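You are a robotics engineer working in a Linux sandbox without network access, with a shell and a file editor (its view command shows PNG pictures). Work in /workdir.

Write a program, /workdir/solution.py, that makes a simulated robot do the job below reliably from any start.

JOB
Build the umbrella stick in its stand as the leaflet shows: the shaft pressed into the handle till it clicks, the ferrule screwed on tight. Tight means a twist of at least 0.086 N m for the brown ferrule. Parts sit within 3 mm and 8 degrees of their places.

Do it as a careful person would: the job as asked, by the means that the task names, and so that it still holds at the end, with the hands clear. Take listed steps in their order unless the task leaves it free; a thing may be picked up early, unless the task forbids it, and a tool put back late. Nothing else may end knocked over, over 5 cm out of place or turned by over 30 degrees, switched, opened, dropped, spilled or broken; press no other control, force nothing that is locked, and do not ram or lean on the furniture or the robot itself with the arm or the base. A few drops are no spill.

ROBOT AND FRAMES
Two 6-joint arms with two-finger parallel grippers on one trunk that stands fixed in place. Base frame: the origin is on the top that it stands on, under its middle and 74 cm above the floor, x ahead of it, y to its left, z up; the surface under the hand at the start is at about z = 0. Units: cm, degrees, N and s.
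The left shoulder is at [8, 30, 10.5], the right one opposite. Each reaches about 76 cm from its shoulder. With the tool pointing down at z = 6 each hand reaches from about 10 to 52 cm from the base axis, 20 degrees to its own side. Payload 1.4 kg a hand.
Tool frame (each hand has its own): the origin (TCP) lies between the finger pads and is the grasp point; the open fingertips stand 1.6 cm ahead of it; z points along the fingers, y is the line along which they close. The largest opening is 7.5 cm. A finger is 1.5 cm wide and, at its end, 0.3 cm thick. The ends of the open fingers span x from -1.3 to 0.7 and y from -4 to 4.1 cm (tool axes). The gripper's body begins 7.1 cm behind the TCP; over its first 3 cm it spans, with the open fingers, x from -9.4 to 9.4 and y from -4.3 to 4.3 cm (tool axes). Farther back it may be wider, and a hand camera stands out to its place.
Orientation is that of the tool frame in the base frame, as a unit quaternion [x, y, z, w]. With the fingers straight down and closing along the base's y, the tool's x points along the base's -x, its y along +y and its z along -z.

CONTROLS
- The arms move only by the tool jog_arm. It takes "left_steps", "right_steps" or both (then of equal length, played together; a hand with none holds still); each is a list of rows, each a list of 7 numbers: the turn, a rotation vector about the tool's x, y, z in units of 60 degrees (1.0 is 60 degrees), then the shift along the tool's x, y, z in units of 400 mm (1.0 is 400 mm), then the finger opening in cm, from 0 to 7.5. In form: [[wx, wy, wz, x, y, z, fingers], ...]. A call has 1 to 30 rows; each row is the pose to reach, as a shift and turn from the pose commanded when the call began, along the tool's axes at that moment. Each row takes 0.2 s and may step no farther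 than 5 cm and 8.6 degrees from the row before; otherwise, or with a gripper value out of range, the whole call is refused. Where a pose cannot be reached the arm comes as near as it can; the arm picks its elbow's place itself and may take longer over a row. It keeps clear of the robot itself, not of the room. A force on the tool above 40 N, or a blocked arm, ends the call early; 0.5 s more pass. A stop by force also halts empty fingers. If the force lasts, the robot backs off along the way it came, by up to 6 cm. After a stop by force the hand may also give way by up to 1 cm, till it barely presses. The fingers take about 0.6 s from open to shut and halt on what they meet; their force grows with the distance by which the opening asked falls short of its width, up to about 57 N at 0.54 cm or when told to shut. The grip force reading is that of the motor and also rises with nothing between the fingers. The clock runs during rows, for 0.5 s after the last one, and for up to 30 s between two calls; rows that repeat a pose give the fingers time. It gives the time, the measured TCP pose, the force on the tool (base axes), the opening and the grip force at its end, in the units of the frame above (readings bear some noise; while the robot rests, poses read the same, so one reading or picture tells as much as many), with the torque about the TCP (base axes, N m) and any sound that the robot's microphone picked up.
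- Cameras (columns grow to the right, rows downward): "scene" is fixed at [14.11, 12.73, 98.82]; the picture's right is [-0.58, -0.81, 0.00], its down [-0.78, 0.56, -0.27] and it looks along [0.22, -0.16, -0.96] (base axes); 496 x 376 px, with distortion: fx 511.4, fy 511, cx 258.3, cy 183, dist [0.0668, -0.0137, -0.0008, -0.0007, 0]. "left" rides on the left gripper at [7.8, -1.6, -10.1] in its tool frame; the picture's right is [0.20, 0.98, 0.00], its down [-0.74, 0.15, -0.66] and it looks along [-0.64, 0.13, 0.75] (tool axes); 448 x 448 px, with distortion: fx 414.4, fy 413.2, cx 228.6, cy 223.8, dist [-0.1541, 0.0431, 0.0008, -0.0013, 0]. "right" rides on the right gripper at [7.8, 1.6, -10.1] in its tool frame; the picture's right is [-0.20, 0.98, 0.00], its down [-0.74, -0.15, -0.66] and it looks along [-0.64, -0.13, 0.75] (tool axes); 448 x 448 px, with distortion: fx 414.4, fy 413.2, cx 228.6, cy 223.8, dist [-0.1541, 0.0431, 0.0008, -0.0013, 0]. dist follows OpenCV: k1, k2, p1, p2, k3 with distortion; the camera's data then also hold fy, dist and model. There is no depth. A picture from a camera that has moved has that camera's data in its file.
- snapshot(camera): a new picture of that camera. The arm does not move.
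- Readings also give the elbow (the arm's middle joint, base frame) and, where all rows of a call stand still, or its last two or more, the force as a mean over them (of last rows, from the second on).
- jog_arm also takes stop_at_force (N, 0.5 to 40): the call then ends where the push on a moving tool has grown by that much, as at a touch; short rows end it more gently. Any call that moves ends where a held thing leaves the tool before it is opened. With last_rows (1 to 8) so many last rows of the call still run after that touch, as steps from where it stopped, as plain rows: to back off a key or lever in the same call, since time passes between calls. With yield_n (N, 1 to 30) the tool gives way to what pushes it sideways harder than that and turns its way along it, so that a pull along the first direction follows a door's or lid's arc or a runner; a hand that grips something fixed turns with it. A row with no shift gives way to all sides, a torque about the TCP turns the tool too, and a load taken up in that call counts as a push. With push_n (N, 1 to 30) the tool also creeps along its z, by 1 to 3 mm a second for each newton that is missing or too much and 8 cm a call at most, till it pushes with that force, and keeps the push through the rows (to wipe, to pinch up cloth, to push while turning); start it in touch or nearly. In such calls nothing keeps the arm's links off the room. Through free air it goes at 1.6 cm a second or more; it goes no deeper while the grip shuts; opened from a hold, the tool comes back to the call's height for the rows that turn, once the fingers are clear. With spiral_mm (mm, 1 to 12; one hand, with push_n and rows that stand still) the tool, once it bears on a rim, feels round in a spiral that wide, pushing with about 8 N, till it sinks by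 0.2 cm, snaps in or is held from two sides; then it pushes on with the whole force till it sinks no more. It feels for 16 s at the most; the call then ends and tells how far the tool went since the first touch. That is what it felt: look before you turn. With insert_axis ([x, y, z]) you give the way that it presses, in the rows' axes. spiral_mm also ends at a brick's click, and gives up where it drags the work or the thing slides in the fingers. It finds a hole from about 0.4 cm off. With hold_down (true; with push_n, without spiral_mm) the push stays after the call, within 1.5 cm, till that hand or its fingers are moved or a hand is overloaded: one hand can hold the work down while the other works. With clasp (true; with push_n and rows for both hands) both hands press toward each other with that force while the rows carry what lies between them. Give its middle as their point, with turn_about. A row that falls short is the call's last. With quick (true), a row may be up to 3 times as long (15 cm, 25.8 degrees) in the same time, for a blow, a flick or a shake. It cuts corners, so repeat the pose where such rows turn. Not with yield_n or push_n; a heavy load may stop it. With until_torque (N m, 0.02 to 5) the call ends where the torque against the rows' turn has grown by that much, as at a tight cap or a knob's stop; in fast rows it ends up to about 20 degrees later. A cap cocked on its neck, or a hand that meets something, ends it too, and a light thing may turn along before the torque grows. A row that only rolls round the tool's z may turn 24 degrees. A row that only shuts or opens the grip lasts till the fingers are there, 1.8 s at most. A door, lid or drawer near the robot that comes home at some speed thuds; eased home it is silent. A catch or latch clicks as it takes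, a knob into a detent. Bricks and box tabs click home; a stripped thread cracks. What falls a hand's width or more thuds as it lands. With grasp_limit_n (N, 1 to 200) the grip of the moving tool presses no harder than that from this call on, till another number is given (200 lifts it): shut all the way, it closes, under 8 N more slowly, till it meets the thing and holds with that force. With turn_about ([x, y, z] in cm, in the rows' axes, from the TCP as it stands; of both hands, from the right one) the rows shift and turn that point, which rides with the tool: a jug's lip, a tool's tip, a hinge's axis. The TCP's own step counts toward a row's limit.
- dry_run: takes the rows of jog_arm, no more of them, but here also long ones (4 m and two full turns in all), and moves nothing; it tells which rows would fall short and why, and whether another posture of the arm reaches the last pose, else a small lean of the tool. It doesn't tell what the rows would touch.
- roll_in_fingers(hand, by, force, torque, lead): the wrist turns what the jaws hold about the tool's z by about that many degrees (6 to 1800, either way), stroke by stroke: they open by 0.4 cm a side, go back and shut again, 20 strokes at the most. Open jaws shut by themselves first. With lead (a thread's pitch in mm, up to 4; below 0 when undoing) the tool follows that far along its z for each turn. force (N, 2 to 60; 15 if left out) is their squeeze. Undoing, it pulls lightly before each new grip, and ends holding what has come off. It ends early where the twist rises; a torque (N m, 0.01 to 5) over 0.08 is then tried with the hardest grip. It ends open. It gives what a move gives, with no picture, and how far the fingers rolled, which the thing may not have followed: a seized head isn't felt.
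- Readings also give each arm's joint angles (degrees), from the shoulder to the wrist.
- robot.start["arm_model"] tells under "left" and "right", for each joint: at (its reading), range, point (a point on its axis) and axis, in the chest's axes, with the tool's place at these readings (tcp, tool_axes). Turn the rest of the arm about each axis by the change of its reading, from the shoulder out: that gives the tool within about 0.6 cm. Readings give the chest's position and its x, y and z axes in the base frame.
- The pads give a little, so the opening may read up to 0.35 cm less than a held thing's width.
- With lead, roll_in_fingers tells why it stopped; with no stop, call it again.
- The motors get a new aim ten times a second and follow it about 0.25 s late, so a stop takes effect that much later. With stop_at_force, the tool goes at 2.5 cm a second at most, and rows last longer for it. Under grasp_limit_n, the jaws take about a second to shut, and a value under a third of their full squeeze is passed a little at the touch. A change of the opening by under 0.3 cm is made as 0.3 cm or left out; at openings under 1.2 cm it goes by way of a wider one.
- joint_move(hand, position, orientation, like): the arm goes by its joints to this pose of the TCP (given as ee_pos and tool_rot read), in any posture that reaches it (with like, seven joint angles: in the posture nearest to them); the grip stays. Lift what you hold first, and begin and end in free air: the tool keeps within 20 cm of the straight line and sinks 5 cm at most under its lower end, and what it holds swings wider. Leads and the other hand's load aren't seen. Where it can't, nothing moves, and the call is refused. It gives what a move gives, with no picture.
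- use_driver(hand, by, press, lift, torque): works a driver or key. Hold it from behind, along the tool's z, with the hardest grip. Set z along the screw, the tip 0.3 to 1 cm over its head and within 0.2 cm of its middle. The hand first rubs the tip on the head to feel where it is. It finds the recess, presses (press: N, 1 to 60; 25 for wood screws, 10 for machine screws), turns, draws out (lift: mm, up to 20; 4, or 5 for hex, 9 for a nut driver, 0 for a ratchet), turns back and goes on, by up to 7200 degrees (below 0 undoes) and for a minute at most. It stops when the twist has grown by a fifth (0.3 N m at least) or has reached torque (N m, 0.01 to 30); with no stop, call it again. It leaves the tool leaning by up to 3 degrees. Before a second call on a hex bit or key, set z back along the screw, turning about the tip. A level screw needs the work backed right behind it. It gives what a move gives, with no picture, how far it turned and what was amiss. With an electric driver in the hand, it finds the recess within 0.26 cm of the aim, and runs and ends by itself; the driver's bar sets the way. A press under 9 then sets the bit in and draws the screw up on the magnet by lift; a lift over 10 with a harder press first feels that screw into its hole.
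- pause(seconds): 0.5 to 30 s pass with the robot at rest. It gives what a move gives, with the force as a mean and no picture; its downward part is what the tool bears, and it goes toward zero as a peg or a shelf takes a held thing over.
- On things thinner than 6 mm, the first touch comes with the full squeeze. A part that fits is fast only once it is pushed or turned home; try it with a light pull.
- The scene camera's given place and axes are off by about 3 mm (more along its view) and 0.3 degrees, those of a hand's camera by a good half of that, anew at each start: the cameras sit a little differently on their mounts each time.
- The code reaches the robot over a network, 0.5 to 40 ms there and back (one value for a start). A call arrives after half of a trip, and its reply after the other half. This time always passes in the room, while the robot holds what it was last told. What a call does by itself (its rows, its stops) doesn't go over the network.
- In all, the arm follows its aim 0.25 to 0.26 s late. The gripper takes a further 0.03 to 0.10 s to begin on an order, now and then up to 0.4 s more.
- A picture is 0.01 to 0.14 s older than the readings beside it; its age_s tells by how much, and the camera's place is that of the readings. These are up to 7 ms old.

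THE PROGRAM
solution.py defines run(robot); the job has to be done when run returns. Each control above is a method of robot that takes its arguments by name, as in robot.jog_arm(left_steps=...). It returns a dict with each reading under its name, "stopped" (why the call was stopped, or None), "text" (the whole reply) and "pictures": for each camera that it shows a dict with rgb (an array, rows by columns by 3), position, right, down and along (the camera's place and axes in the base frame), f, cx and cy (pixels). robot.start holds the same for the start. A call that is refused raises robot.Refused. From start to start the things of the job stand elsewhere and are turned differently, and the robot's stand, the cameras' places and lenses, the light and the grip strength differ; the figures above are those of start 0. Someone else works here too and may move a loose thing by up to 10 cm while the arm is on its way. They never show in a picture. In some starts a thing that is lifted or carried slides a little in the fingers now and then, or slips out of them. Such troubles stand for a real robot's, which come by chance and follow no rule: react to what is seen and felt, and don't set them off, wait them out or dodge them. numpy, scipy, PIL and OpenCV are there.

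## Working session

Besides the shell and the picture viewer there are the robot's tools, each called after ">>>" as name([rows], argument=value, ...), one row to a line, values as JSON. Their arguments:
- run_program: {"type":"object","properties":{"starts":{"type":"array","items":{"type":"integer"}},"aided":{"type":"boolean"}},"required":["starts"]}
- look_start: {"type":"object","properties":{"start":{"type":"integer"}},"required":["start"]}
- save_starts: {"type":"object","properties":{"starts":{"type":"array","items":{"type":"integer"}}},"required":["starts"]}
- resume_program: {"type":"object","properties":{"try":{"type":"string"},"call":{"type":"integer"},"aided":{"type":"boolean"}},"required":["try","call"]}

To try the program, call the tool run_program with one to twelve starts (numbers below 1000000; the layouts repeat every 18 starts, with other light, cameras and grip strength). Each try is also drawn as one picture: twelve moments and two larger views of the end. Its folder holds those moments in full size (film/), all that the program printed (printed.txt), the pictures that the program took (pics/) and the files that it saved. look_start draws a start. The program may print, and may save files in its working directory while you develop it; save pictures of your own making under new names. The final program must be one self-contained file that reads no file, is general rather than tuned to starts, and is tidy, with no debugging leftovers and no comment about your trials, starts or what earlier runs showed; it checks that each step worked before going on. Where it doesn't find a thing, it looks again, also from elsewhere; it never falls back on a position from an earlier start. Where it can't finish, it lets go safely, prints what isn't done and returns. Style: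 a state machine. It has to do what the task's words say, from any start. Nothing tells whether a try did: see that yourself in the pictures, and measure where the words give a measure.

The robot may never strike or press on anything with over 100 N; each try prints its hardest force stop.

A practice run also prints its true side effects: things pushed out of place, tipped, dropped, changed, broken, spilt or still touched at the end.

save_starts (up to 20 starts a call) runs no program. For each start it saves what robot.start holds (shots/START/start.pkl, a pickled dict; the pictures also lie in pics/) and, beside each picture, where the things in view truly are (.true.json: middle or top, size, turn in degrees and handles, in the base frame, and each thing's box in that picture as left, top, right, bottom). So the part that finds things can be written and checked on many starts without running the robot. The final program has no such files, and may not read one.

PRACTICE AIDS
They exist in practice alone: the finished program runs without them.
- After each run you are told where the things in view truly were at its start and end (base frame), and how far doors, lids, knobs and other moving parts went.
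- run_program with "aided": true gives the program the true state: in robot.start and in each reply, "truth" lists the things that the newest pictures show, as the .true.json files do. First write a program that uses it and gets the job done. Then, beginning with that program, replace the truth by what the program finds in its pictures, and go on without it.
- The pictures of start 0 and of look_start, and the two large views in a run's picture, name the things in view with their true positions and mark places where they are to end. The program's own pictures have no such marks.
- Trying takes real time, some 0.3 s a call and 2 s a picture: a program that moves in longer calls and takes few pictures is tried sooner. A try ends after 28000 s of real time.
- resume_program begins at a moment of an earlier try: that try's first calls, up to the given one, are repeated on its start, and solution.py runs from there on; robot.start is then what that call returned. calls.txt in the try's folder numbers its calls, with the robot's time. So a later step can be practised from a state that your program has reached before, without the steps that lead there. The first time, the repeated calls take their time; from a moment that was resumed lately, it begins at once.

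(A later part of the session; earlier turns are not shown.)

```bash
cd /workdir && cat src/h_plan.py src/i_job.py src/y_debug.py
```

```text
# ------------------------------------------------------------------------------ planning grasps

TIP = np.array([0.15, 0.0, 1.6])        # the middle of the fingers' end edge, in the tool frame
SHAFT_FOOT, SHOULDER_HEIGHT, TIP_HEIGHT = 3.4, 16.8, 20.9

# Height of the fingertips on the part, its width there, the squeeze (N), and the height of its seat in the stand.
Part = collections.namedtuple("Part", "grip width squeeze seat")
PARTS = {"handle": Part(3.6, 3.0, 25, 0.8), "shaft": Part(4.8, 0.77, 200, SHAFT_FOOT), "cup": Part(0.8, 3.8, 8, 6.4),
         "spring": Part(1.2, 1.2, 8, 6.67), "runner": Part(3.2, 2.26, 15, 9.27), "sleeve": Part(1.0, 1.38, 15, 13.67),
         "notch": Part(0.65, 2.36, 15, 16.8), "washer": Part(-0.25, 2.8, 7, 18.1), "rosette": Part(-0.25, 3.72, 7, 18.4),
         "cap": Part(-0.25, 3.2, 8, 18.7), "ferrule": Part(0.9, 1.6, 12, 19.5)}
REVERSIBLE = ("spring", "sleeve", "washer", "rosette")
Grasp = collections.namedtuple("Grasp", "arm hold opening hover")


def hold_on(name, azimuth, lean, depth=0.0):
    """A tool pose in a part's own frame."""
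    rotation = leaning(azimuth, lean)
    return pose(UP * PARTS[name].grip - rotation @ (TIP - depth * UP), rotation)


def lean_of(tool):
    """The fingers' lean from straight down, below zero when the camera's side is up."""
    return deg(np.arctan2(-tool[2, 0], -tool[2, 2]))


def azimuth_of(tool):
    return heading(np.cross(tool[:3, 1], UP))


def squared_up(thing):
    """Turns a part's frame within its symmetry, so that its y axis is as level as can be and it points upward."""
    place = thing.place
    if thing.name in REVERSIBLE and place[2, 2] < -0.3:
        place = place @ pose(2 * thing.shape.middle, spin(0, 180))
    yaw = heading(place[2, :2]) if place[2, 2] < 0.995 else 0.0
    return place @ pose(rotation=spin(2, 90 * round(yaw / 90) if thing.name == "handle" else yaw))


class Planner:
    """Chooses how to take a part so that it can be brought to its place."""

    def __init__(self, rig, bench):
        self.rig, self.bench = rig, bench

    def reaches(self, arm, tools, opening, skip=()):
        """The arm's gaps at some tool poses with the other arm parked, or None if one is out of reach."""
        motors = [arm.chain.motors(tool, 2.5) for tool in tools]
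        if any(q is None for q in motors):
            return None
        partner = self.bench.parked(self.rig.other(arm))
        gaps = [self.rig.gaps(arm, q, skip, opening, False, partner) for q in motors]
        return np.min(gaps, (1, 2))

    def stance(self, arm, name, hold, heights):
        """The part's upright pose over the stand, at height zero, in which an arm brings it there best."""
        stand = self.bench.things["stand"].place
        radial = heading(stand[:3, 3] - arm.chain.base) - azimuth_of(hold)
        yaws = radial + np.array([0, 12, -12, 25, -25, 40, -40])
        if name == "handle":
            yaws = sorted(heading(stand[:3, 0]) + np.arange(4) * 90, key=lambda yaw: abs(wrap(yaw - radial)))[:2]
        for yaw in yaws:
            place = pose(stand[:3, 3], spin(2, yaw))
            gaps = self.reaches(arm, [moved(place, UP * z) @ hold for z in heights], PARTS[name].width + 1,
                                ("stick", "stand", name))
            if gaps is not None and gaps.min() > 0.6:
                return place
        return None

    def heights(self, name):
        """The lowest and the highest that a part's foot has to get over the stand."""
        seat = PARTS[name].seat
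        return (seat, seat + 6.5) if name in ("handle", "shaft") else (max(seat, 10.0), TIP_HEIGHT + 2.5)

    def holds(self, thing, direct):
        """Ways to take a part, each with a cost: direct ones suit its way onto the stick, the others only lift it."""
        name, place = thing.name, squared_up(thing)
        lying = place[2, 2] < 0.5
        frames = [place] + [place @ pose(2 * thing.shape.middle, spin(0, 180))] * (lying and name in REVERSIBLE)
        azimuths = range(0, 360, 90 if name == "handle" or lying else 12)
        leans = {57: 0, 60: 0.5, 54: 0.5} if name == "shaft" else {38: 0, 32: 0.6, 44: 0.6}
        if lying:
            leans = {60: 0, 56: 0.3, 64: 0.6}
        if not direct:
            leans = {90: 0, 75: 0.3, 105: 0.3} if lying else {15: 0, 0: 0.5, 30: 0.3, -15: 1}
        for frame, azimuth, lean, depth in itertools.product(frames, azimuths, leans, (0.3, 0, -0.2) if lying else (0, -0.25)):
            hold = hold_on(name, azimuth, lean, depth)
            tool = frame @ hold
            if -36 < lean_of(tool) < 62 and abs(tool[2, 1]) < 0.3:
                yield leans[lean] + 4 * abs(tool[2, 1]) - 3 * depth, frame, hold

    def grasp(self, thing, direct=True):
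        """The best grasp of a part and its gap to its neighbours, or None. Sets the part's frame to suit."""
        name, options = thing.name, []
        self.bench.mind_clutter(middle_of(thing))
        for (cost, frame, hold), arm in itertools.product(self.holds(thing, direct), self.rig.arms):
            tool = frame @ hold
            q = arm.chain.motors(tool, 4.0)
            if q is not None:
                options.append((cost + (q[5] / 70) ** 2 + 8 / arm.chain.room(q), arm, frame, hold))
        best, fits = None, {}
        for cost, arm, frame, hold in sorted(options, key=lambda option: option[0]):
            if best is not None and cost > best[0]:
                break
            tool, skip = frame @ hold, (name, "holder") if name == "shaft" else (name,)
            rise = -5.5 * tool[:3, 2] + UP if name == "shaft" and frame[2, 2] > 0.5 else 4.5 * UP - 2 * tool[:3, 2]
            for spare in (1.7, 1.0):
                opening = PARTS[name].width + spare
                gaps = self.reaches(arm, [moved(tool, rise * s) for s in (0, 0.18, 0.55, 1)] + [moved(tool, 5.5 * UP)], opening, skip)
                if gaps is None or gaps.min() < 0.1:
                    continue
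                key = arm.hand, round(lean_of(hold))
                if direct and key not in fits:
                    fits[key] = self.stance(arm, name, hold, self.heights(name)) is not None
                total = cost + 5 * max(0, 1.0 - gaps[1:].min()) + 6 * max(0, 0.25 - gaps[0]) + 1.7 - spare
                if fits.get(key, True) and (best is None or total < best[0]):
                    best = total, frame, Grasp(arm, hold, opening, rise), gaps[1:].min()
        if best is None:
            return None, 0.0
        thing.place = best[1]
        return best[2], best[3]

    def free_spots(self, name):
        """Places on the bare table with room all round, the roomiest first."""
        grid = np.mgrid[16:47:2, -20:31:2, 0:1].reshape(3, -1).T.astype(float)
        grid = grid[self.bench.open_table(grid, 5.0)]
        others = [p for key, group in self.rig.obstacles.items() if key not in (name, "clutter") for p in group]
        others += [prism(pose(cell), radius=1.3, top=3) for cell in self.bench.clutter]
        room = np.minimum(prism_distance(grid, others).min(1), norm(grid - self.bench.things["stand"].place[:3, 3], axis=1) - 6)
        order = np.argsort(0.03 * norm(grid - (28, 0, 0), axis=1) - np.minimum(room, 6))
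        return grid[order][room[order] > 2.5]


# ---------------------------------------------------------------------------------- the job

State = enum.Enum("State", "WAKE CALIBRATE SURVEY NEXT FIND PICK SET_ASIDE SEAT PRESS THREAD SCREW CHECK RECOVER FINISH")
MOUNTING = {"handle": State.SEAT, "shaft": State.PRESS, "ferrule": State.SCREW}
IN_HAND = np.array([0.25, 0.1, 0.25, 2.0, 5.0, 2.0])


class Job:
    """The state machine. Each state is the method of its name and returns the state that follows."""

    def __init__(self, robot):
        self.rig = Rig(robot)
        self.bench = Bench(self.rig)
        self.planner = Planner(self.rig, self.bench)
        self.todo, self.name = list(PARTS), None
        self.arm, self.direct = None, True
        self.target = None
        self.troubles = collections.Counter()

    def work(self, state=State.WAKE):
        while state is not None:
            self.rig.log("==", state.name, self.name)  #DBG
            self.rig.tag = f"{state.name} {self.name}"  #DBG
            if hasattr(self.rig, "calls"): _checkpoint(self, state)  #DBG
            if STOP_AFTER and STOP_AFTER == (state.name, self.name): return  #DBG
            try:
                state = getattr(self, state.name.lower())()
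            except Trouble as trouble:
                self.rig.log("TROUBLE", trouble)  #DBG
                print(f"{self.name or 'Survey'}: {trouble}.")
                self.troubles[self.name] += 1
                state = State.RECOVER if state is not State.FINISH else None

    # -- getting to know the table

    def wake(self):
        """Lifts both hands straight up, clear of anything that may stand near them, and finds the stand."""
        for arm in self.rig.arms:
            x, y, z = arm.tool[:3, 3]
            if z < 20:
                self.rig.follow(arm, [arm.chain.motors(pose([x, y, h], leaning(0, np.interp(h, [13, 16, 25], [0, 14, 40]))), -3)
                                      for h in np.linspace(z + 1, 25, 12)], 1.5)
                self.rig.regain(arm)
        self.rig.obstacles["shaft"] = [prism(pose([35, 0, 0]), (20, 34), top=18.6)]
        self.bench.things.clear()
        self.bench.overview()
        self.bench.find_fixtures()
        return State.CALIBRATE

    def calibrate(self):
        self.bench.calibrate()
        self.bench.find_holder()
        for name in SEARCH_ORDER:
            self.bench.find(name, self.bench.scenes)
        self.bench.find_clutter()
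        return State.NEXT

    def next(self):
        if not self.todo:
            return State.FINISH
        self.name, self.direct = self.todo[0], True
        return State.PICK if self.name in self.bench.things else State.FIND

    def find(self):
        self.bench.forget(self.name)
        self.bench.overview()
        if not self.bench.find(self.name, self.bench.scenes):
            raise Trouble("it is not to be seen")
        return State.PICK

    # -- taking a part

    def glance(self, arm, thing, reach):
        """Corrects a resting part's place from one picture. Returns its score."""
        view, screens = self.rig.snapshot(arm), self.bench.screens(thing.name, middle_of(thing))
        before = thing.place
        score = locate([view], thing, (reach, reach, 0), screens)[0]
        fit([view], {thing: [0.2, 0.2, 0.04, 1, 1, 3], view: VIEW_DOUBT}, screens, keep=False)
        self.rig.log("glance", _record("glance", [view], [thing]), round(score, 2), thing.place[:3, 3] - before[:3, 3], turn_of(thing.place[:3, :3] @ before[:3, :3].T), _truth(self.rig, thing.name))  #DBG
        return score

    def pick(self):
        rig, name = self.rig, self.name
        thing, part = self.bench.things[name], PARTS[name]
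        grasp, room = self.planner.grasp(thing, self.direct)
        if grasp is None and self.direct:
            self.direct = False
            grasp, room = self.planner.grasp(thing, False)
        if grasp is None:
            raise Trouble("no hand can get at it")
        arm = self.arm = grasp.arm
        rig.log("grasp", arm.hand, self.direct, "lean %.0f world %.0f az %.0f room %.2f open %.1f" % (lean_of(grasp.hold), lean_of(thing.place @ grasp.hold), azimuth_of(thing.place @ grasp.hold), room, grasp.opening), thing.place[:3, 3])  #DBG
        self.bench.park(rig.other(arm))
        arm.grip = OPEN
        rig.travel(arm, arm.chain.motors(moved(thing.place @ grasp.hold, grasp.hover), 0.5))
        if self.glance(arm, thing, 0.6) < 0.25:
            return State.FIND
        arm.grip = grasp.opening
        rig.slide(arm, moved(thing.place @ grasp.hold, 0.4 * grasp.hover), 0.8)
        if self.glance(arm, thing, 0.3) < 0.2:
            return State.FIND
        rig.slide(arm, thing.place @ grasp.hold, 0.5)
        rig.settle(arm, thing.place @ grasp.hold, TIP, (0.12, 0.1, 1.5, 2.0), tries=5)
        rig.set_grip(arm, 0.0, grasp_limit_n=part.squeeze)
        rig.set_grip(arm, 0.0)
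        rig.log("gripped", arm.opening, STATES[-1][1][arm.hand][4])  #DBG
        held = Thing(name, inverse(arm.tool) @ thing.place, arm)
        if abs(arm.opening - part.width + 0.1) > 0.5:
            raise Trouble("the fingers did not close on it")
        arm.load = held
        self.bench.forget(name)
        rig.slide(arm, moved(arm.tool, 5.0 * UP), 0.6)
        view = rig.snapshot(arm)
        before = held.place  #DBG
        score = locate([view], held, (0.3, 0.2, 0.3))[0]
        fit([view], {held: IN_HAND})
        rig.log("lifted", _record("lifted", [view], [held]), arm.opening, round(score, 2), held.place[:3, 3] - before[:3, 3], turn_of(held.place[:3, :3] @ before[:3, :3].T), _truth(rig, name))  #DBG
        self.check_hold()
        return MOUNTING.get(name, State.THREAD) if self.direct else State.SET_ASIDE

    def check_hold(self):
        if self.arm.opening < PARTS[self.name].width - 0.55:
            self.arm.load = None
            raise Trouble("it slipped out of the fingers")

    # -- bringing a part to the stand

    def mate(self, height, course=UP, level=None):
        """The tool pose that has the held part in line with the target, its foot at a height.

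        With a course, it stands off the line by what the course makes up on its way down to a level.
        """
        held, target = self.arm.load, self.target.place
        now = (self.arm.tool @ held.place)[:3, :3]
        rotation = swing(now[:, 2], target[:3, 2]) @ now
        if self.name == "handle":
            rotation = spin(2, wrap(heading(target[:3, 0]) - heading(rotation[:, 0]), 90)) @ rotation
        level = height if level is None else level
        point = target[:3, 3] + target[:3, 2] * (level - target[2, 3]) / target[2, 2] + course / course[2] * (height - level)
        return pose(point, rotation) @ inverse(held.place)

    def foot(self):
        return (self.arm.tool @ self.arm.load.place)[:3, 3]

    def bring(self, level):
        """Carries the part over the stand, and sets the other hand's camera to watch it meet its target at a level."""
        rig, arm = self.rig, self.arm
        hold = inverse(arm.load.place)
        stance = self.planner.stance(arm, self.name, hold, self.planner.heights(self.name))
        if stance is None:
            raise Trouble("it sits in the fingers so that it cannot be brought to the stand")
        rig.travel(arm, arm.chain.motors(moved(stance, UP * (level + 2.5)) @ hold))
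        self.check_hold()
        helper, working = rig.other(arm), arm.chain.motors(moved(stance, UP * level) @ hold)
        bearing = azimuth_of(stance @ hold) - 90 * arm.chain.side
        point = stance[:3, 3] + UP * (level + 0.5)
        helper.grip = OPEN
        rig.travel(helper, self.bench.vantage(helper, point, bearing, 50 if level > 10 else 38, 20, working)[1])
        rig.slide(arm, self.mate(level + 0.8), 0.6)

    def measure(self, reach=0.0):
        """Finds the held part and its target in both hands' pictures."""
        rig, held, target = self.rig, self.arm.load, self.target
        views = [rig.snapshot(self.arm), rig.snapshot(rig.other(self.arm))]
        before = held.place, target.place  #DBG
        if reach:
            locate(views, held, (reach, 0.15, reach), [target])
            locate(views, target, (reach, reach, 0.15), [held])
        support = fit(views, {held: IN_HAND * 0.5, target: [0.15, 0.15, 0.1, 0.3, 0.3, 1.0], views[1]: 2 * VIEW_DOUBT})
        rig.log("measure", _record("measure", views, [held, target]), "held", held.place[:3, 3] - before[0][:3, 3], turn_of(held.place[:3, :3] @ before[0][:3, :3].T), "target", target.place[:3, 3] - before[1][:3, 3], np.array([v[0] for v in support.values()]),  #DBG
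                "rel", carry(inverse(target.place), self.foot()), "tilt %.1f" % angle_between((self.arm.tool @ held.place)[:3, 2], target.place[:3, 2]), _truth(rig, held.name))  #DBG

    def course(self):
        """The direction in which the held part's foot sinks when only the shoulder moves."""
        return self.arm.chain.twists(self.arm.links, self.foot())[:3, 1]

    def line_up(self, level, play, tilt, gap=0.3):
        """Brings the foot to just over a level, so that sinking by the shoulder alone takes it into its target."""
        arm, foot = self.arm, self.arm.load.place[:3, 3]
        for attempt in range(6):
            self.measure(0.45 if attempt == 0 else 0.0)
            foot, goal = arm.load.place[:3, 3], self.mate(level() + gap, self.course(), level())
            within = (play, 0.6 * gap, tilt, 1.5 if self.name == "handle" else 10)
            if self.rig.settle(arm, goal, foot, within, self.course(), 0) <= 1.2:
                return
            self.rig.settle(arm, goal, foot, within, self.course())

    def sink(self, depth):
        """Lowers the part by the shoulder alone. Returns how far it went."""
        arm, start = self.arm, self.foot()[2]
        angle = -depth / self.course()[2]
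        aims = np.tile(arm.q + arm.rest, (6, 1))
        aims[:, 1] = arm.q[1] + arm.lag[1, 1] + angle * np.array([0.3, 0.55, 0.8, 1, 1, 1])
        self.rig.send(arm, aims)
        self.rig.log("sank", (start - self.foot()[2]).round(2), "of", depth, arm.force)  #DBG
        return start - self.foot()[2]

    def let_go(self, spare=1.4):
        """Opens the fingers and backs away from the stand."""
        rig, arm = self.rig, self.arm
        rig.set_grip(arm, min(OPEN, PARTS[self.name].width + spare))
        arm.load = None
        back = -unit(np.cross(arm.tool[:3, 1], UP))
        rig.slide(arm, moved(arm.tool, 5 * back + 0.5 * UP), 0.8)

    def seat(self):
        """Sets the handle into the stand's socket."""
        rig, arm, stand = self.rig, self.arm, self.bench.things["stand"]
        self.target = Thing("stand", stand.place)
        self.bring(3.25)
        self.line_up(lambda: self.target.place[2, 3] + 3.25, 0.07, 1.5)
        self.sink(0.9)
        rig.slide(arm, self.mate(self.target.place[2, 3] + 0.7), 0.3, learn=False)
        self.measure()
        self.let_go()
        return State.CHECK

    def press(self):
        """Puts the shaft into the handle and presses it home."""
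        rig, arm = self.rig, self.arm
        self.target = Thing("handle", self.bench.things["stand"].place @ pose(0.8 * UP))
        self.bring(6.4)
        self.line_up(lambda: self.target.place[2, 3] + 5.6, 0.03, 1.2)
        self.sink(0.9)
        self.measure()
        rig.slide(arm, self.mate(self.target.place[2, 3] + 2.6), 0.3, learn=False)
        self.measure()
        axis = (arm.chain.frames(arm.aim)[0][:3, :3].T @ -UP).tolist()
        for force in (12, 25):
            rig.send(arm, [arm.aim] * 20, push_n=force, insert_axis=axis)
            rig.log("pushed", self.foot(), arm.force)  #DBG
            rig.regain(arm)
            self.measure()
        self.let_go()
        return State.CHECK

    def thread(self):
        """Puts a ring over the shaft's tip and leads it down to its seat."""
        rig, arm, part = self.rig, self.arm, PARTS[self.name]
        self.target = Thing("shaft", self.bench.things["stand"].place @ pose(SHAFT_FOOT * UP))
        self.bring(TIP_HEIGHT)
        base = lambda: self.target.place[2, 3] - SHAFT_FOOT
        self.line_up(lambda: base() + TIP_HEIGHT, 0.03 if part.seat > 16 else 0.06, 1.5)
        self.sink(0.9)
        self.measure()
        lowest = max(part.seat + 0.6, TIP_HEIGHT - 9.6 - part.grip)
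        if lowest < SHOULDER_HEIGHT:
            rig.slide(arm, self.mate(base() + SHOULDER_HEIGHT + 0.5), 0.4, learn=False)
            self.line_up(lambda: base() + SHOULDER_HEIGHT, 0.05, 1.5)
            self.sink(0.9)
            self.measure()
        rig.slide(arm, self.mate(base() + lowest), 0.5, learn=False)
        self.measure()
        self.let_go()
        return State.CHECK

    def screw(self):
        return State.FINISH

    def set_aside(self):
        raise Trouble("not yet")

    def check(self):
        rig, stand = self.rig, self.bench.things["stand"]
        views = [rig.snapshot(arm) for arm in rig.arms]
        rig.log("check", views[0].index, _truth(rig, self.name))  #DBG
        self.todo.remove(self.name)
        rig.obstacles["stick"] = [p for name in PARTS if name not in self.todo
                                  for p in footprint(Thing(name, stand.place @ pose(UP * PARTS[name].seat)))]
        return State.NEXT

    def recover(self):
        return None

    def finish(self):
        return None


def run(robot):
    # DBG-BEGIN
    try:
        if RESUME:
            job, state = _resume(robot, RESUME)
            return job.work(state)
        return Job(robot).work()
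    finally:
        _dump(robot)
    # DBG-END
    Job(robot).work()


# DBG-BEGIN
np.set_printoptions(precision=2, suppress=True, linewidth=170)
LOG = open("log.txt", "w")
VIEWS, NUDGES, FITS, STATES, AIMS = [], [], [], [], {}
STD = ("t:", "left_", "right_", "chest", "left joints", "right joints")
def _log(self, *a):
    print(f"[{getattr(self, 'calls', 0)} {getattr(self, 'clock', 0):.0f}s]", *a, file=LOG, flush=True)
def _note(self, reply):
    self.calls = getattr(self, "calls", 0) + 1
    self.clock = reply.get("t", 0)
    self.truth = reply.get("truth", getattr(self, "truth", None))
    STATES.append((self.calls, {a.hand: (a.q.copy(), np.array(reply[a.hand + "_force"]), np.array(reply[a.hand + "_torque"]), a.opening, reply[a.hand + "_grip_force"]) for a in self.arms}))
    extra = [l for l in reply["text"].splitlines() if not l.startswith(STD)]
    if extra or reply["stopped"]:
        self.log("REPLY", reply["stopped"], extra)
def _keep(self, view, picture):
    self.calls = getattr(self, "calls", 0) + 1
    view.index = len(VIEWS)
    VIEWS.append(dict(pic={k: v for k, v in picture.items() if k != "rgb"}, jpg=cv2.imencode(".png", view.rgb)[1], tint=view.tint, truth=getattr(self, "truth", None), hand=view.arm.hand if view.arm else None,
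        pose=view.pose.copy(), tag=getattr(self, "tag", ""), call=self.calls,
        arms={a.hand: dict(q=a.q.copy(), slack=a.slack.copy(), opening=a.opening, offset=a.chain.offset.copy(), mount=a.mount, tool=a.tool,
                           load=a.load.name if a.load else None, in_hand=a.load.place.copy() if a.load else None) for a in self.arms}))
def _dump(robot, extra=None):
    pickle.dump((robot.start, VIEWS, dict(extra or {}, nudges=NUDGES, fits=FITS, states=STATES, aims=AIMS)), open("views.pkl", "wb"))
def _record(label, views, things):
    FITS.append((label, [(v.index, v.pose.copy(), {h: t.copy() for h, t in v.tools.items()}) for v in views],
                 [(t.name, t.place.copy(), t.holder.hand if t.holder else None) for t in things]))
    return len(FITS) - 1
Rig.log, Rig.note, Rig.keep = _log, _note, _keep
import sys, types, base64, zlib
def _module():
    m = types.ModuleType(__name__); m.__dict__.update(globals()); sys.modules[__name__] = m
def _checkpoint(job, state):
    _module()
    rig, bench = job.rig, job.bench
    saved = rig.robot, bench.views, bench.scenes
    rig.robot, bench.views, bench.scenes = None, [], []
    open(f"ck_{rig.calls:04d}_{state.name}_{job.name}.pkl", "wb").write(pickle.dumps((job, state.name)))
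    rig.robot, bench.views, bench.scenes = saved
def _resume(robot, blob):
    _module()
    job, state = pickle.loads(zlib.decompress(base64.b64decode(blob)))
    job.rig.robot = robot
    return job, State[state]
def _truth(rig, name):
    full = dict(handle='square blue handle',cup='yellow tip cup',spring='buffer spring',runner='slim runner',sleeve='white stop sleeve',notch='top notch',washer='green felt washer',rosette='red rosette',cap='silver top cap',shaft='short shaft',ferrule='brown ferrule').get(name)
    return [(t["centre"], t["tilt"], t["yaw"]) for t in getattr(rig, "truth", None) or [] if t["name"] == full]
RESUME = None
STOP_AFTER = None
# DBG-END
```

```bash
cd /workdir && cat dev/env.py dev/build.py dev/plan_test.py dev/mock.py
```

```text
import pickle,json,sys,os,glob,time
import numpy as np,cv2
sys.path.insert(0,'/workdir/dev')
from lm import mont
def source(names=None):
    fs=sorted(glob.glob('/workdir/src/*.py'))
    return [f for f in fs if 'y_debug' not in f and 'z_' not in f]
G=globals()
for f in source(): exec(compile(open(f).read(),f,'exec'),G)
Rig.log=lambda self,*a:print(*a)
Rig.note=lambda *a:None
Rig.keep=lambda *a:None
np.set_printoptions(precision=2,suppress=True,linewidth=170)
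class FakeArm:
    def __init__(s,h): s.hand=h
ARMS={h:FakeArm(h) for h in('left','right')}
NAMES=dict(handle='square blue handle',cup='yellow tip cup',spring='buffer spring',runner='slim runner',sleeve='white stop sleeve',notch='top notch',washer='green felt washer',rosette='red rosette',cap='silver top cap',shaft='short shaft',ferrule='brown ferrule')
def true_thing(T,n):
    t=T[NAMES[n]];return Thing(n,pose([*t['centre'][:2],t['foot_top_z'][0]],spin(2,t['yaw'])))
def overlay(v,things,size=420,centre=None,half=None,screens=(),gam=.7,dots=True):
    C=[contour(v,t,[o for o in (*things,*screens) if o is not t],3.5) for t in things]
    px=v.project(carry(things[0].seen_at(v),things[0].shape.points))
    c=(px.min(0)+px.max(0))/2 if centre is None else v.project(centre);h=half or max(np.ptp(px,axis=0).max()*.62,14);k=size/(2*h)*(-1 if v.hand else 1)
    M=np.array([[k,0,size/2-k*c[0]],[0,k,size/2-k*c[1]]]);im=cv2.warpAffine(np.ascontiguousarray(v.rgb[...,::-1]),M,(size,size),flags=cv2.INTER_CUBIC);im=(255*(im/255.)**gam).astype(np.uint8)
    if dots:
      for P,p,n,rim in C:
        for a,r in zip(p*k+M[:,2],rim): cv2.circle(im,tuple((a*16).astype(int)),16,(0,255,0) if r else (255,0,255),-1,cv2.LINE_AA,4)
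    return im
def load_run(d):
    d=glob.glob(f'/workdir/runs/{d}*')[0] if not d.startswith('/') else d
    start,V,extra=pickle.load(open(d+'/views.pkl','rb'));out=[]
    for i,r in enumerate(V):
        v=View(dict(r['pic'],rgb=cv2.imdecode(r['jpg'],1)));v.given=v.pose.copy();v.pose=r['pose'].copy();v.tag=r['tag'];v.hand=r['hand'];v.arms=r['arms'];v.index=i;v.call=r['call'];v.rec=r
        v.tools={h:a['tool'].copy() for h,a in r['arms'].items()};v.openings={h:a['opening'] for h,a in r['arms'].items()};v.arm=ARMS.get(v.hand)
        if v.hand: v.opening=r['arms'][v.hand]['opening'];v.motors=r['arms'][v.hand]['q'];v.slack=r['arms'][v.hand]['slack']
        out.append(v)
    return start,out,extra
def show(v): return np.ascontiguousarray(v.rgb[::-1,::-1,::-1] if v.hand else v.rgb[...,::-1])
def section(v,c,half=2.2,z0=-.5,z1=6,ppc=70,grid=True):
    """picture resampled on the vertical plane through c facing the camera"""
    c=np.array(c,float);d=unit(np.r_[(c-v.eye)[:2],0]);r=np.cross(d,UP)
    U,Z=np.meshgrid(np.arange(-half,half,1/ppc),np.arange(z1,z0,-1/ppc))
    P=np.r_[c[:2],0]+U[...,None]*r+Z[...,None]*UP;px=v.project(P).astype(np.float32)
    im=cv2.remap(v.rgb[...,::-1].copy(),px[...,0],px[...,1],cv2.INTER_LANCZOS4)
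    im=(255*(im/255.)**.65).astype(np.uint8)
    if grid:
        for z in np.arange(np.ceil(z0*2)/2,z1,.5):
            y=int((z1-z)*ppc)
            for u in np.arange(np.ceil(-half*2)/2,half,.5): cv2.circle(im,(int((u+half)*ppc),y),1,(255,255,0),-1)
            if z%1==0: cv2.putText(im,'%d'%z,(0,y+4),0,.4,(255,255,0),1)
    return im
def recal(start,V,**kw):
    arms=[Arm(h,start) for h in('left','right')];A={a.hand:a for a in arms};C=[v for v in V if v.tag=='cal']
    for v in V:
        if v.hand:
            v.arm=A[v.hand]
            if v.arm.mount is None: v.arm.mount=v.arms[v.hand]['mount']
    return arms,C
def repose(arms,V):
    for v in V:
        v.tools={a.hand:a.chain.frames(a.chain.links(v.arms[a.hand]['q'])+v.arms[a.hand]['slack'])[0] for a in arms}
        if v.hand: v.pose=v.tools[v.hand]@v.arm.mount
def procr(A,B):
    a,b=A.mean(0),B.mean(0);R=Rotation.align_vectors(B-b,A-a)[0].as_matrix();return pose(b-R@a,R)
def load_shot(n):
    s=pickle.load(open(f'/workdir/shots/{n}/start.pkl','rb'));T={t['name']:t for t in json.load(open(f'/workdir/shots/{n}/pics/000_scene.true.json'))['things']}
    v=View(s['pictures']['scene']);v.hand=None;arms=[Arm(h,s) for h in('left','right')];v.tools={a.hand:a.tool for a in arms};v.openings={a.hand:7.5 for a in arms}
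    return s,v,T
SHOTS=sorted(int(d) for d in os.listdir('/workdir/shots'))
def prepared(d):
    s,V,T=load_run(d);T=T.get('T',T);arms,C=recal(s,V);fn=f'/tmp/{d}.pairs'
    if not os.path.exists(fn): pickle.dump(match_views(C),open(fn,'wb'))
    spots=adjust_arms(arms,C,pickle.load(open(fn,'rb')))
    for h in (None,'left','right'):
        t=table_tint([v for v in V if v.hand==h][:9])
        for v in V:
            if v.hand==h: v.tint=t*[1,1,h is None]
    ok=lambda p:(p[:,0]<50)&(abs(p[:,1])<32)
    fx=[hunt(V[0],'stand',ok,True,0,3)[0][1]]+[t for _,t in hunt(V[0],'board',ok,True,0,3)[:2]]
    for t in fx: fit(V[:1],{t:[1,1,1e-3,1e-3,1e-3,5]})
    ch=level_arms(arms,C,fx);repose(arms,V)
    return s,V,T,arms,fx,ch,carry(ch,spots)
def trued(d):
    """run with views aligned to truth by the parts"""
    s,V,T=load_run(d);T=T.get('T',T);arms,C=recal(s,V);fn=f'/tmp/{d}.pairs'
    if not os.path.exists(fn): pickle.dump(match_views(C),open(fn,'wb'))
    adjust_arms(arms,C,pickle.load(open(fn,'rb')));repose(arms,V)
    for h in (None,'left','right'):
        t=table_tint([v for v in V if v.hand==h][:9])
        for v in V:
            if v.hand==h: v.tint=t*[1,1,h is None]
    P=[];Q=[]
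    for n in('handle','cup','washer','rosette','cap','sleeve','ferrule'):
        t=true_thing(T,n);p0=t.place[:3,3].copy();U=[v for v in V if v.hand and norm(v.eye-p0)<38]
        sc,U=locate(U,t,(1.3,1.3,1.3))
        if len(U)>2 and sc>.4: fit(U,{t:[1,1,1,.01,.01,5]});P.append(t.place[:3,3]);Q.append(p0)
    M=procr(np.array(P),np.array(Q))
    for a in arms: a.chain.base,a.chain.footing=carry(M,a.chain.base),M[:3,:3]
    repose(arms,V);return s,V,T,arms,M
def top(v,c,z,half,ppc,yaw=0,stepg=1):
    X,Y=np.meshgrid(np.arange(half,-half,-1/ppc),np.arange(half,-half,-1/ppc),indexing='ij');P=np.stack([X,Y,0*X+z],-1)@spin(2,yaw).T+[c[0],c[1],0];px=v.project(P).astype(np.float32)
    im=cv2.remap(v.rgb[...,::-1].copy(),px[...,0],px[...,1],cv2.INTER_CUBIC)
    for x in np.arange(-int(half),half,stepg):
        for y in np.arange(-int(half),half,stepg): cv2.circle(im,(int((half-y)*ppc),int((half-x)*ppc)),2 if x==y==0 else 1,(0,0,255),-1)
    return im
def load_survey(d):
    s,V,X=load_run(d)
    for i,(p,t,tint) in X.get('poses',{}).items(): V[i].pose,V[i].tools,V[i].tint=p,t,tint
    class R: start=s
    rig=Rig(R);b=Bench(rig);rig.wall=X.get('wall')
    for k,(n,p) in X.get('things',{}).items(): b.note(k,Thing(n,p))
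    b.views=[v for v in V if v.hand];b.scenes=[v for v in V if not v.hand]
    for v in b.scenes:
        for a in rig.arms: a.q=v.arms[a.hand]['q']
        v.balls=[b.covering(a) for a in rig.arms]
    return b,V,X

def resurvey(d):
    """offline: calibration and finding on the stored pictures"""
    s,V,X=load_run(d)
    class R: start=s
    rig=Rig(R);b=Bench(rig);A={a.hand:a for a in rig.arms};b.scenes=[v for v in V if not v.hand and v.tag=='']
    for v in b.scenes:
        v.pose=v.given
        for a in rig.arms: a.q=v.arms[a.hand]['q']
        v.balls=[b.covering(a) for a in rig.arms]
    H=[v for v in V if v.hand and v.tag in('cal','look')]
    for v in H: v.arm=A[v.hand]
    b.find_fixtures();b.views=[v for v in H if v.tag=='cal'];b.park=lambda *a:None;b.vantage=lambda *a,**k:(0,None);b.look=lambda *a,**k:False
    G['calibration_tour']=lambda *a:[];b.calibrate();later=[v for v in H if v.tag!='cal'];repose(rig.arms,later)
    for v in later: v.tint=rig.tints[v.hand]
    b.views+=later;return b,V,X
def report(b,T):
    N=[n for n in NAMES if n in b.things and NAMES[n] in T];P=np.array([T[NAMES[n]]['centre'] for n in N]);Q=np.array([middle_of(b.things[n]) for n in N]);g=norm(P-Q,axis=1)<3.5
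    M=procr(Q[g],P[g]);print('RESULT frame',turn_of(M[:3,:3]),*['%s %s %d/%d'%(n[:4],(10*(carry(M,q)-p)).round().astype(int),angle_between(b.things[n].place[:3,2],UP),T[NAMES[n]]['tilt']) for n,p,q in zip(N,P,Q)],'MISSING',[n for n in NAMES if n not in b.things])
"""build.py [final] [resume RUN PATTERN] [stop STATE NAME] [extra FILE]"""
import sys,glob,re,base64,zlib
a=sys.argv[1:];fs=sorted(glob.glob('/workdir/src/[a-x]_*.py'));s=''.join(open(f).read() for f in fs)
if 'final' in a:
    s=re.sub(r'[ ]*# DBG-BEGIN.*?# DBG-END\n','',s,flags=re.S);s=''.join(l for l in s.splitlines(True) if '#DBG' not in l)
else:
    s+=open('/workdir/src/y_debug.py').read()
    if 'resume' in a:
        i=a.index('resume');d=glob.glob(f'/workdir/runs/{a[i+1]}*')[0];f=sorted(glob.glob(f'{d}/ck_*{a[i+2]}*.pkl'))[0]
        s+='RESUME = %r\n'%base64.b64encode(zlib.compress(open(f,'rb').read())).decode();print(d.split('/')[-1],f.split('/')[-1])
    if 'stop' in a: i=a.index('stop');s+='STOP_AFTER = (%r, %r)\n'%(a[i+1],a[i+2])
    if 'extra' in a: s+=open(a[a.index('extra')+1]).read()
compile(s,'solution.py','exec');open('/workdir/solution.py','w').write(s)
exec(open('/workdir/dev/env.py').read())
def truth_bench(n):
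    s,v,T=load_shot(n)
    class R: start=s
    rig=Rig(R);b=Bench(rig);rig.log=lambda *a:None;b.scenes=[v];v.balls=[b.covering(a) for a in rig.arms]
    c=lambda k:np.array(T[NAMES[k]]['centre'])
    v.tint=table_tint([v]);st=hunt(v,'stand',lambda p:(p[:,0]<48)&(abs(p[:,1])<12),lambda *a:0.,True,2)[0][1];b.note('stand',Thing('stand',pose(st.place[:3,3])))
    for k,p,q,ang in(('board 1','washer','cap',heading([13,6])),('board 2','shaft','rosette',0)):
        if NAMES[p] not in T or NAMES[q] not in T: return None
        R_=spin(2,heading(c(p)-c(q))-ang);b.note(k,Thing('board',pose((c(p)-R_@[6.5,3,0])*[1,1,0],R_)))
    b.note('holder',Thing('holder',pose([*c('shaft')[:2],.9])))
    for k in PARTS:
        if NAMES[k] not in T: continue
        t=T[NAMES[k]];R_=spin(2,t['yaw'])@spin(0,t['tilt'])
        b.note(k,Thing(k,pose(c(k)-R_@SHAPES[k].middle,R_)))
    x=st.place[0,3]+25.6 if st.place[0,3]>32 else 57.5
    rig.wall=pose([60.6 if st.place[0,3]>32 else 55.6,0,13.3],np.c_[[0,-1,0],[.5,0,.866],[-.866,0,.5]]),26
    b.find_clutter();return rig,b
if __name__=='__main__':
  for n in (map(int,sys.argv[1:]) if sys.argv[1:] else range(18)):
    r=truth_bench(n)
    if r is None: print(n,'hidden');continue
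    rig,b=r;P=Planner(rig,b);o=[];t0=time.time();done=[]
    for k in PARTS:
        if k in b.things:
            g,room=P.grasp(b.things[k])
            if g is None: g2,room=P.grasp(b.things[k],False);o.append('%s:%s'%(k.upper(),'aside%.1f'%room if g2 else 'NONE'))
            else: o.append('%s:%s%.0f/%.1f'%(k[:3],g.arm.hand[0],lean_of(g.hold),min(room,2)))
        b.forget(k);done.append(k);rig.obstacles['stick']=[p for m in done for p in footprint(Thing(m,b.things['stand'].place@pose(UP*PARTS[m].seat)))]
    print(n,'%.0fs'%(time.time()-t0),*o)
import pickle,json,sys,numpy as np,os
from scipy.spatial.transform import Rotation as Rot
class Mock:
    class Refused(Exception): pass
    def __init__(s,G,n):
        s.G=G;s.start=pickle.load(open(f'/workdir/shots/{n}/start.pkl','rb'));s.start['truth']=json.load(open(f'/workdir/shots/{n}/pics/000_scene.true.json'))['things']
        s.ch={h:G['Chain'](h,s.start) for h in('left','right')};s.q={h:np.delete(s.start[h+'_joint angles'],2) for h in s.ch};s.T={h:s.ch[h].frames(s.q[h])[0] for h in s.ch};s.g={h:7.5 for h in s.ch};s.t=0
    def rep(s):
        o=dict(stopped=None,text='',t=s.t,pictures={})
        for h,c in s.ch.items():
            T=c.frames(s.q[h])[0];o.update({h+'_joint angles':np.insert(s.q[h],2,0).round(1),h+'_ee_pos':T[:3,3].round(2),h+'_tool_rot':Rot.from_matrix(T[:3,:3]).as_quat().round(3),h+'_grip_width':s.g[h],h+'_force':[0,0,0],h+'_torque':[0,0,0],h+'_grip_force':0})
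        return o
    def jog_arm(s,left_steps=None,right_steps=None,**kw):
        G=s.G
        for h,rows in(('left',left_steps),('right',right_steps)):
            if not rows: continue
            T0=s.T[h];assert len(rows)<=30
            for r in rows:
                T=T0@G['pose'](np.array(r[3:6])*40,G['turn'](np.array(r[:3])*60));D=G['inverse'](s.T[h])@T
                if np.linalg.norm(D[:3,3])>5 or np.linalg.norm(G['turn_of'](D[:3,:3]))>8.6: raise s.Refused(f'step {D[:3,3]} {G["turn_of"](D[:3,:3])}')
                s.T[h]=T;a=s.ch[h].solve(T);s.q[h]=np.clip(s.q[h],a-G['FRICTION'],a+G['FRICTION']);s.g[h]=r[6];s.t+=.2
        s.t+=.5;return s.rep()
    def joint_move(s,hand,position,orientation):
        s.T[hand]=s.G['pose'](position,Rot.from_quat(orientation).as_matrix());return s.rep()
    def dry_run(s,**k): return dict(text='')
    def snapshot(s,camera):
        p=dict(s.start['pictures'][camera])
        if camera!='scene':
            G=s.G;M=G['inverse'](s.ch[camera].frames(np.delete(s.start[camera+'_joint angles'],2))[0])@G['View'](p).pose;T=s.ch[camera].frames(s.q[camera])[0]@M
            p.update(position=T[:3,3],right=T[:3,0],down=T[:3,1],along=T[:3,2])
        return dict(pictures={camera:p})
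if __name__=='__main__':
    os.makedirs('/tmp/mock',exist_ok=True);os.chdir('/tmp/mock')
    G={};exec(compile(open('/workdir/solution.py').read(),'/workdir/solution.py','exec'),G)
    G['match_views']=lambda v:[];G['adjust_arms']=lambda *a:[]
    m=Mock(G,int(sys.argv[1]));G['run'](m);print(m.t,len(G['VIEWS']))
```

```bash
cd /workdir && sed -i 's/lying = place\[2, 2\] < 0.5/lying = bool(place[2, 2] < 0.5)/' src/h_plan.py && timeout 550 python3 dev/plan_test.py 2>&1 | tail -30
```

```text
0 1s han:l38/2.0 sha:r57/2.0 cup:l38/1.6 spr:l38/2.0 run:r38/2.0 sle:l38/1.8 not:l38/1.1 was:r38/1.6 ros:r38/1.6 cap:l38/1.6 fer:l38/1.4
1 1s han:r38/2.0 sha:r57/2.0 cup:l38/1.6 spr:l38/1.5 run:r38/2.0 sle:l38/1.8 not:r38/1.5 was:l38/1.6 ros:r38/1.6 cap:l38/1.6 fer:r38/1.7
2 1s han:r38/2.0 sha:r57/2.0 cup:l38/1.6 spr:r38/2.0 run:l38/2.0 sle:r38/1.8 not:r38/1.5 was:l38/1.5 ros:r38/1.6 cap:l38/1.6 fer:r38/1.7
3 1s han:l38/2.0 sha:r57/2.0 cup:l38/1.3 spr:r38/2.0 run:r38/2.0 sle:r38/1.8 not:l38/1.5 was:l38/1.2 ros:r38/1.6 cap:l38/1.6 fer:l38/1.7
4 1s han:r38/2.0 sha:l57/2.0 cup:l38/1.6 spr:r38/2.0 run:r38/1.2 sle:l38/1.8 not:r38/1.5 was:l38/1.6 ros:l38/1.6 cap:l38/1.6 fer:r38/1.7
5 1s han:l38/2.0 sha:r57/2.0 cup:r38/1.4 spr:l32/1.2 run:r38/2.0 sle:l38/1.8 not:r38/1.5 was:l38/1.6 ros:r38/1.6 cap:l38/1.6 fer:r38/1.2
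6 1s han:l38/2.0 sha:r57/2.0 cup:l38/1.6 spr:r38/2.0 run:r38/2.0 sle:l38/1.8 not:l38/1.5 was:l38/1.6 ros:r38/1.6 cap:l38/1.6 fer:r38/1.7
7 1s HANDLE:aside0.2 sha:r57/2.0 cup:r38/1.5 spr:r38/2.0 run:r38/2.0 sle:r38/1.8 not:r38/1.0 was:l38/1.6 ros:r38/1.6 cap:l38/1.6 fer:l38/1.7
8 1s han:l38/2.0 sha:r57/2.0 cup:l38/1.6 spr:r38/2.0 run:l38/2.0 sle:r38/1.8 not:l38/1.5 was:l38/1.6 ros:r38/1.6 cap:l38/1.6 fer:r44/1.2
9 1s han:r38/2.0 sha:r57/2.0 cup:l38/1.6 spr:l38/1.3 run:l38/2.0 sle:l38/1.8 not:r38/1.5 was:l38/1.3 ros:r38/1.6 cap:l38/1.6 fer:l38/1.5
10 1s han:l38/1.5 sha:r57/2.0 cup:l38/1.6 spr:r38/2.0 run:r38/2.0 sle:l32/1.4 not:r38/1.5 was:l38/1.6 ros:r38/1.6 cap:l38/1.6 fer:r38/1.6
11 1s han:r38/1.1 sha:r57/2.0 cup:r38/1.6 spr:r38/1.5 run:r44/1.1 sle:r38/1.8 not:l38/1.5 was:l38/1.6 ros:r38/1.6 cap:l38/1.6 fer:r38/1.7
12 1s han:l38/2.0 sha:r57/1.6 cup:r38/1.2 spr:r38/2.0 run:l38/2.0 sle:r32/1.2 not:r38/1.5 was:r38/1.6 ros:r38/1.6 cap:l38/1.6 fer:r38/1.7
13 1s han:l38/1.6 sha:r57/2.0 cup:l38/1.1 spr:l38/2.0 RUNNER:NONE sle:r38/1.8 not:l38/1.2 was:l38/1.3 ros:r38/1.6 cap:l38/1.6 fer:r38/1.2
14 1s han:l38/2.0 sha:r57/2.0 cup:l38/1.2 spr:l38/2.0 run:r38/2.0 sle:r38/1.2 NOTCH:aside0.9 was:l38/1.6 ros:r38/1.6 cap:l38/1.6 fer:l38/1.7
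15 1s han:l38/2.0 sha:r57/2.0 cup:r38/1.3 spr:r38/2.0 run:l38/2.0 sle:l38/1.8 not:r38/1.0 was:l38/1.6 ros:r38/1.6 cap:l38/1.6 fer:r38/1.7
16 1s han:l38/2.0 sha:r57/2.0 cup:l38/1.6 spr:l38/1.8 run:r38/1.1 sle:l38/1.8 not:r38/1.5 was:r38/1.6 ros:r38/1.6 cap:l38/1.6 fer:l38/1.7
17 1s han:r38/2.0 sha:r57/1.5 cup:r38/1.6 spr:r38/2.0 run:l38/2.0 sle:l38/1.8 not:l38/1.6 was:r38/1.6 ros:r38/1.6 cap:l38/1.6 fer:l38/1.2
```

```bash
cd /workdir && python3 dev/build.py
```

```text
(no output)
```

>>> run_program(starts=[2,6], aided=true)

```text
start 2: the program ran to its end; ended at 195 s after 102 calls; force stops 0; side effects: none; picture: runs/012_start2/film.png
truly, at the start (base frame, cm): square blue handle middle [43.3, 13.5, 2.8], turned -150.0 degrees; yellow tip cup middle [46.5, 2.2, 0.9], turned 35.0 degrees; buffer spring middle [45.9, 8.2, 1.3], turned 180.0 degrees; slim runner middle [22.1, -11.7, 2.2], turned 56.0 degrees; white stop sleeve middle [50.0, -20.1, 1.1], turned 60.0 degrees; top notch middle [20.3, 15.9, 1.6], turned 35.0 degrees; green felt washer middle [41.5, -7.5, 2.1], turned -90.0 degrees; red rosette middle [20.9, 22.2, 2.1], turned -96.0 degrees; silver top cap middle [28.5, -13.5, 2.3], turned -90.0 degrees; short shaft middle [33.9, 20.9, 9.7], turned -96.0 degrees; brown ferrule middle [21.9, 4.5, 1.9], turned -13.0 degrees; red upper shell middle [40.8, -31.0, 1.8], turned -90.0 degrees; teal upper shell middle [40.8, -25.5, 1.8], turned -90.0 degrees; yellow upper shell middle [40.8, -36.5, 1.8], turned -90.0 degrees; shell board middle [35.0, -31.0, 0.5], turned -90.0 degrees; teal lower shell middle [29.6, -31.0, 1.7], turned -90.0 degrees
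truly, at the end (base frame, cm): square blue handle middle [35.0, 4.5, 3.6], turned -90.0 degrees; yellow tip cup middle [46.5, 2.2, 0.9], turned 35.0 degrees; buffer spring middle [45.9, 8.2, 1.3], turned 180.0 degrees; white stop sleeve middle [50.0, -20.1, 1.1], turned 60.0 degrees; top notch middle [20.7, 16.1, 1.6], turned 38.0 degrees; green felt washer middle [41.5, -7.5, 2.1], turned -90.0 degrees; red rosette middle [21.4, 22.7, 2.1], turned -93.0 degrees; silver top cap middle [28.5, -13.5, 2.3], turned -90.0 degrees; short shaft middle [34.5, 22.2, 9.7], turned -71.0 degrees; peg board middle [27.7, 19.3, 2.0], turned -93.0 degrees; peg board middle [35.0, -10.5, 1.1], turned -90.0 degrees; stick leaflet middle [63.4, 4.5, 13.3], turned -90.0 degrees
shaft: the fingers did not close on it.

start 6: the program ran to its end; ended at 321 s after 208 calls; force stops 0; side effects: none; picture: runs/012_start6/film.png
truly, at the start (base frame, cm): square blue handle middle [41.8, -1.0, 2.8], turned 168.0 degrees; yellow tip cup middle [48.0, 3.3, 0.9], turned -74.0 degrees; buffer spring middle [19.3, 16.6, 1.3], turned 97.0 degrees; slim runner middle [49.1, -16.7, 2.2], turned -132.0 degrees; white stop sleeve middle [27.5, -8.9, 1.1], turned 2.0 degrees; top notch middle [23.5, -4.6, 0.7], turned -107.0 degrees; green felt washer middle [37.8, -14.7, 2.1], turned -86.0 degrees; red rosette middle [31.4, 19.4, 2.1], turned -94.0 degrees; silver top cap middle [25.2, -21.5, 2.3], turned -86.0 degrees; short shaft middle [44.3, 18.5, 9.7], turned -94.0 degrees; brown ferrule middle [49.4, -2.3, 1.9], turned -173.0 degrees; teal upper shell middle [40.8, -30.5, 1.8], turned -90.0 degrees; red upper shell middle [40.8, -36.0, 1.8], turned -90.0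 degrees; shell board middle [35.0, -36.0, 0.5], turned -90.0 degrees; yellow lower shell middle [29.6, -30.5, 1.7], turned -90.0 degrees; yellow upper shell middle [40.8, -41.5, 1.8], turned -90.0 degrees
truly, at the end (base frame, cm): square blue handle middle [35.2, -0.3, 4.2], turned 91.0 degrees; yellow tip cup middle [48.0, 3.3, 0.9], turned -74.0 degrees; buffer spring middle [19.3, 16.6, 1.3], turned 97.0 degrees; slim runner middle [49.1, -16.7, 2.2], turned -132.0 degrees; white stop sleeve middle [27.5, -8.9, 1.1], turned 2.0 degrees; top notch middle [23.5, -4.6, 0.7], turned -107.0 degrees; green felt washer middle [37.8, -14.7, 2.1], turned -86.0 degrees; silver top cap middle [25.2, -21.5, 2.3], turned -86.0 degrees; short shaft middle [36.5, 0.9, 13.1], turned -83.0 degrees; brown ferrule middle [49.4, -2.3, 1.9], turned -173.0 degrees; peg board middle [37.7, 16.0, 2.0], turned -94.0 degrees; peg board middle [31.5, -18.1, 1.1], turned -86.0 degrees; stick leaflet middle [62.8, 3.6, 13.3], turned -90.0 degrees; yellow lower shell middle [29.6, -30.5, 1.7], turned -90.0 degrees; teal upper shell middle [40.8, -30.5, 1.8], turned -90.0 degrees; shell board middle [35.0, -36.0, 0.5], turned -90.0 degrees
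cup: there is no free way for the arm.
```

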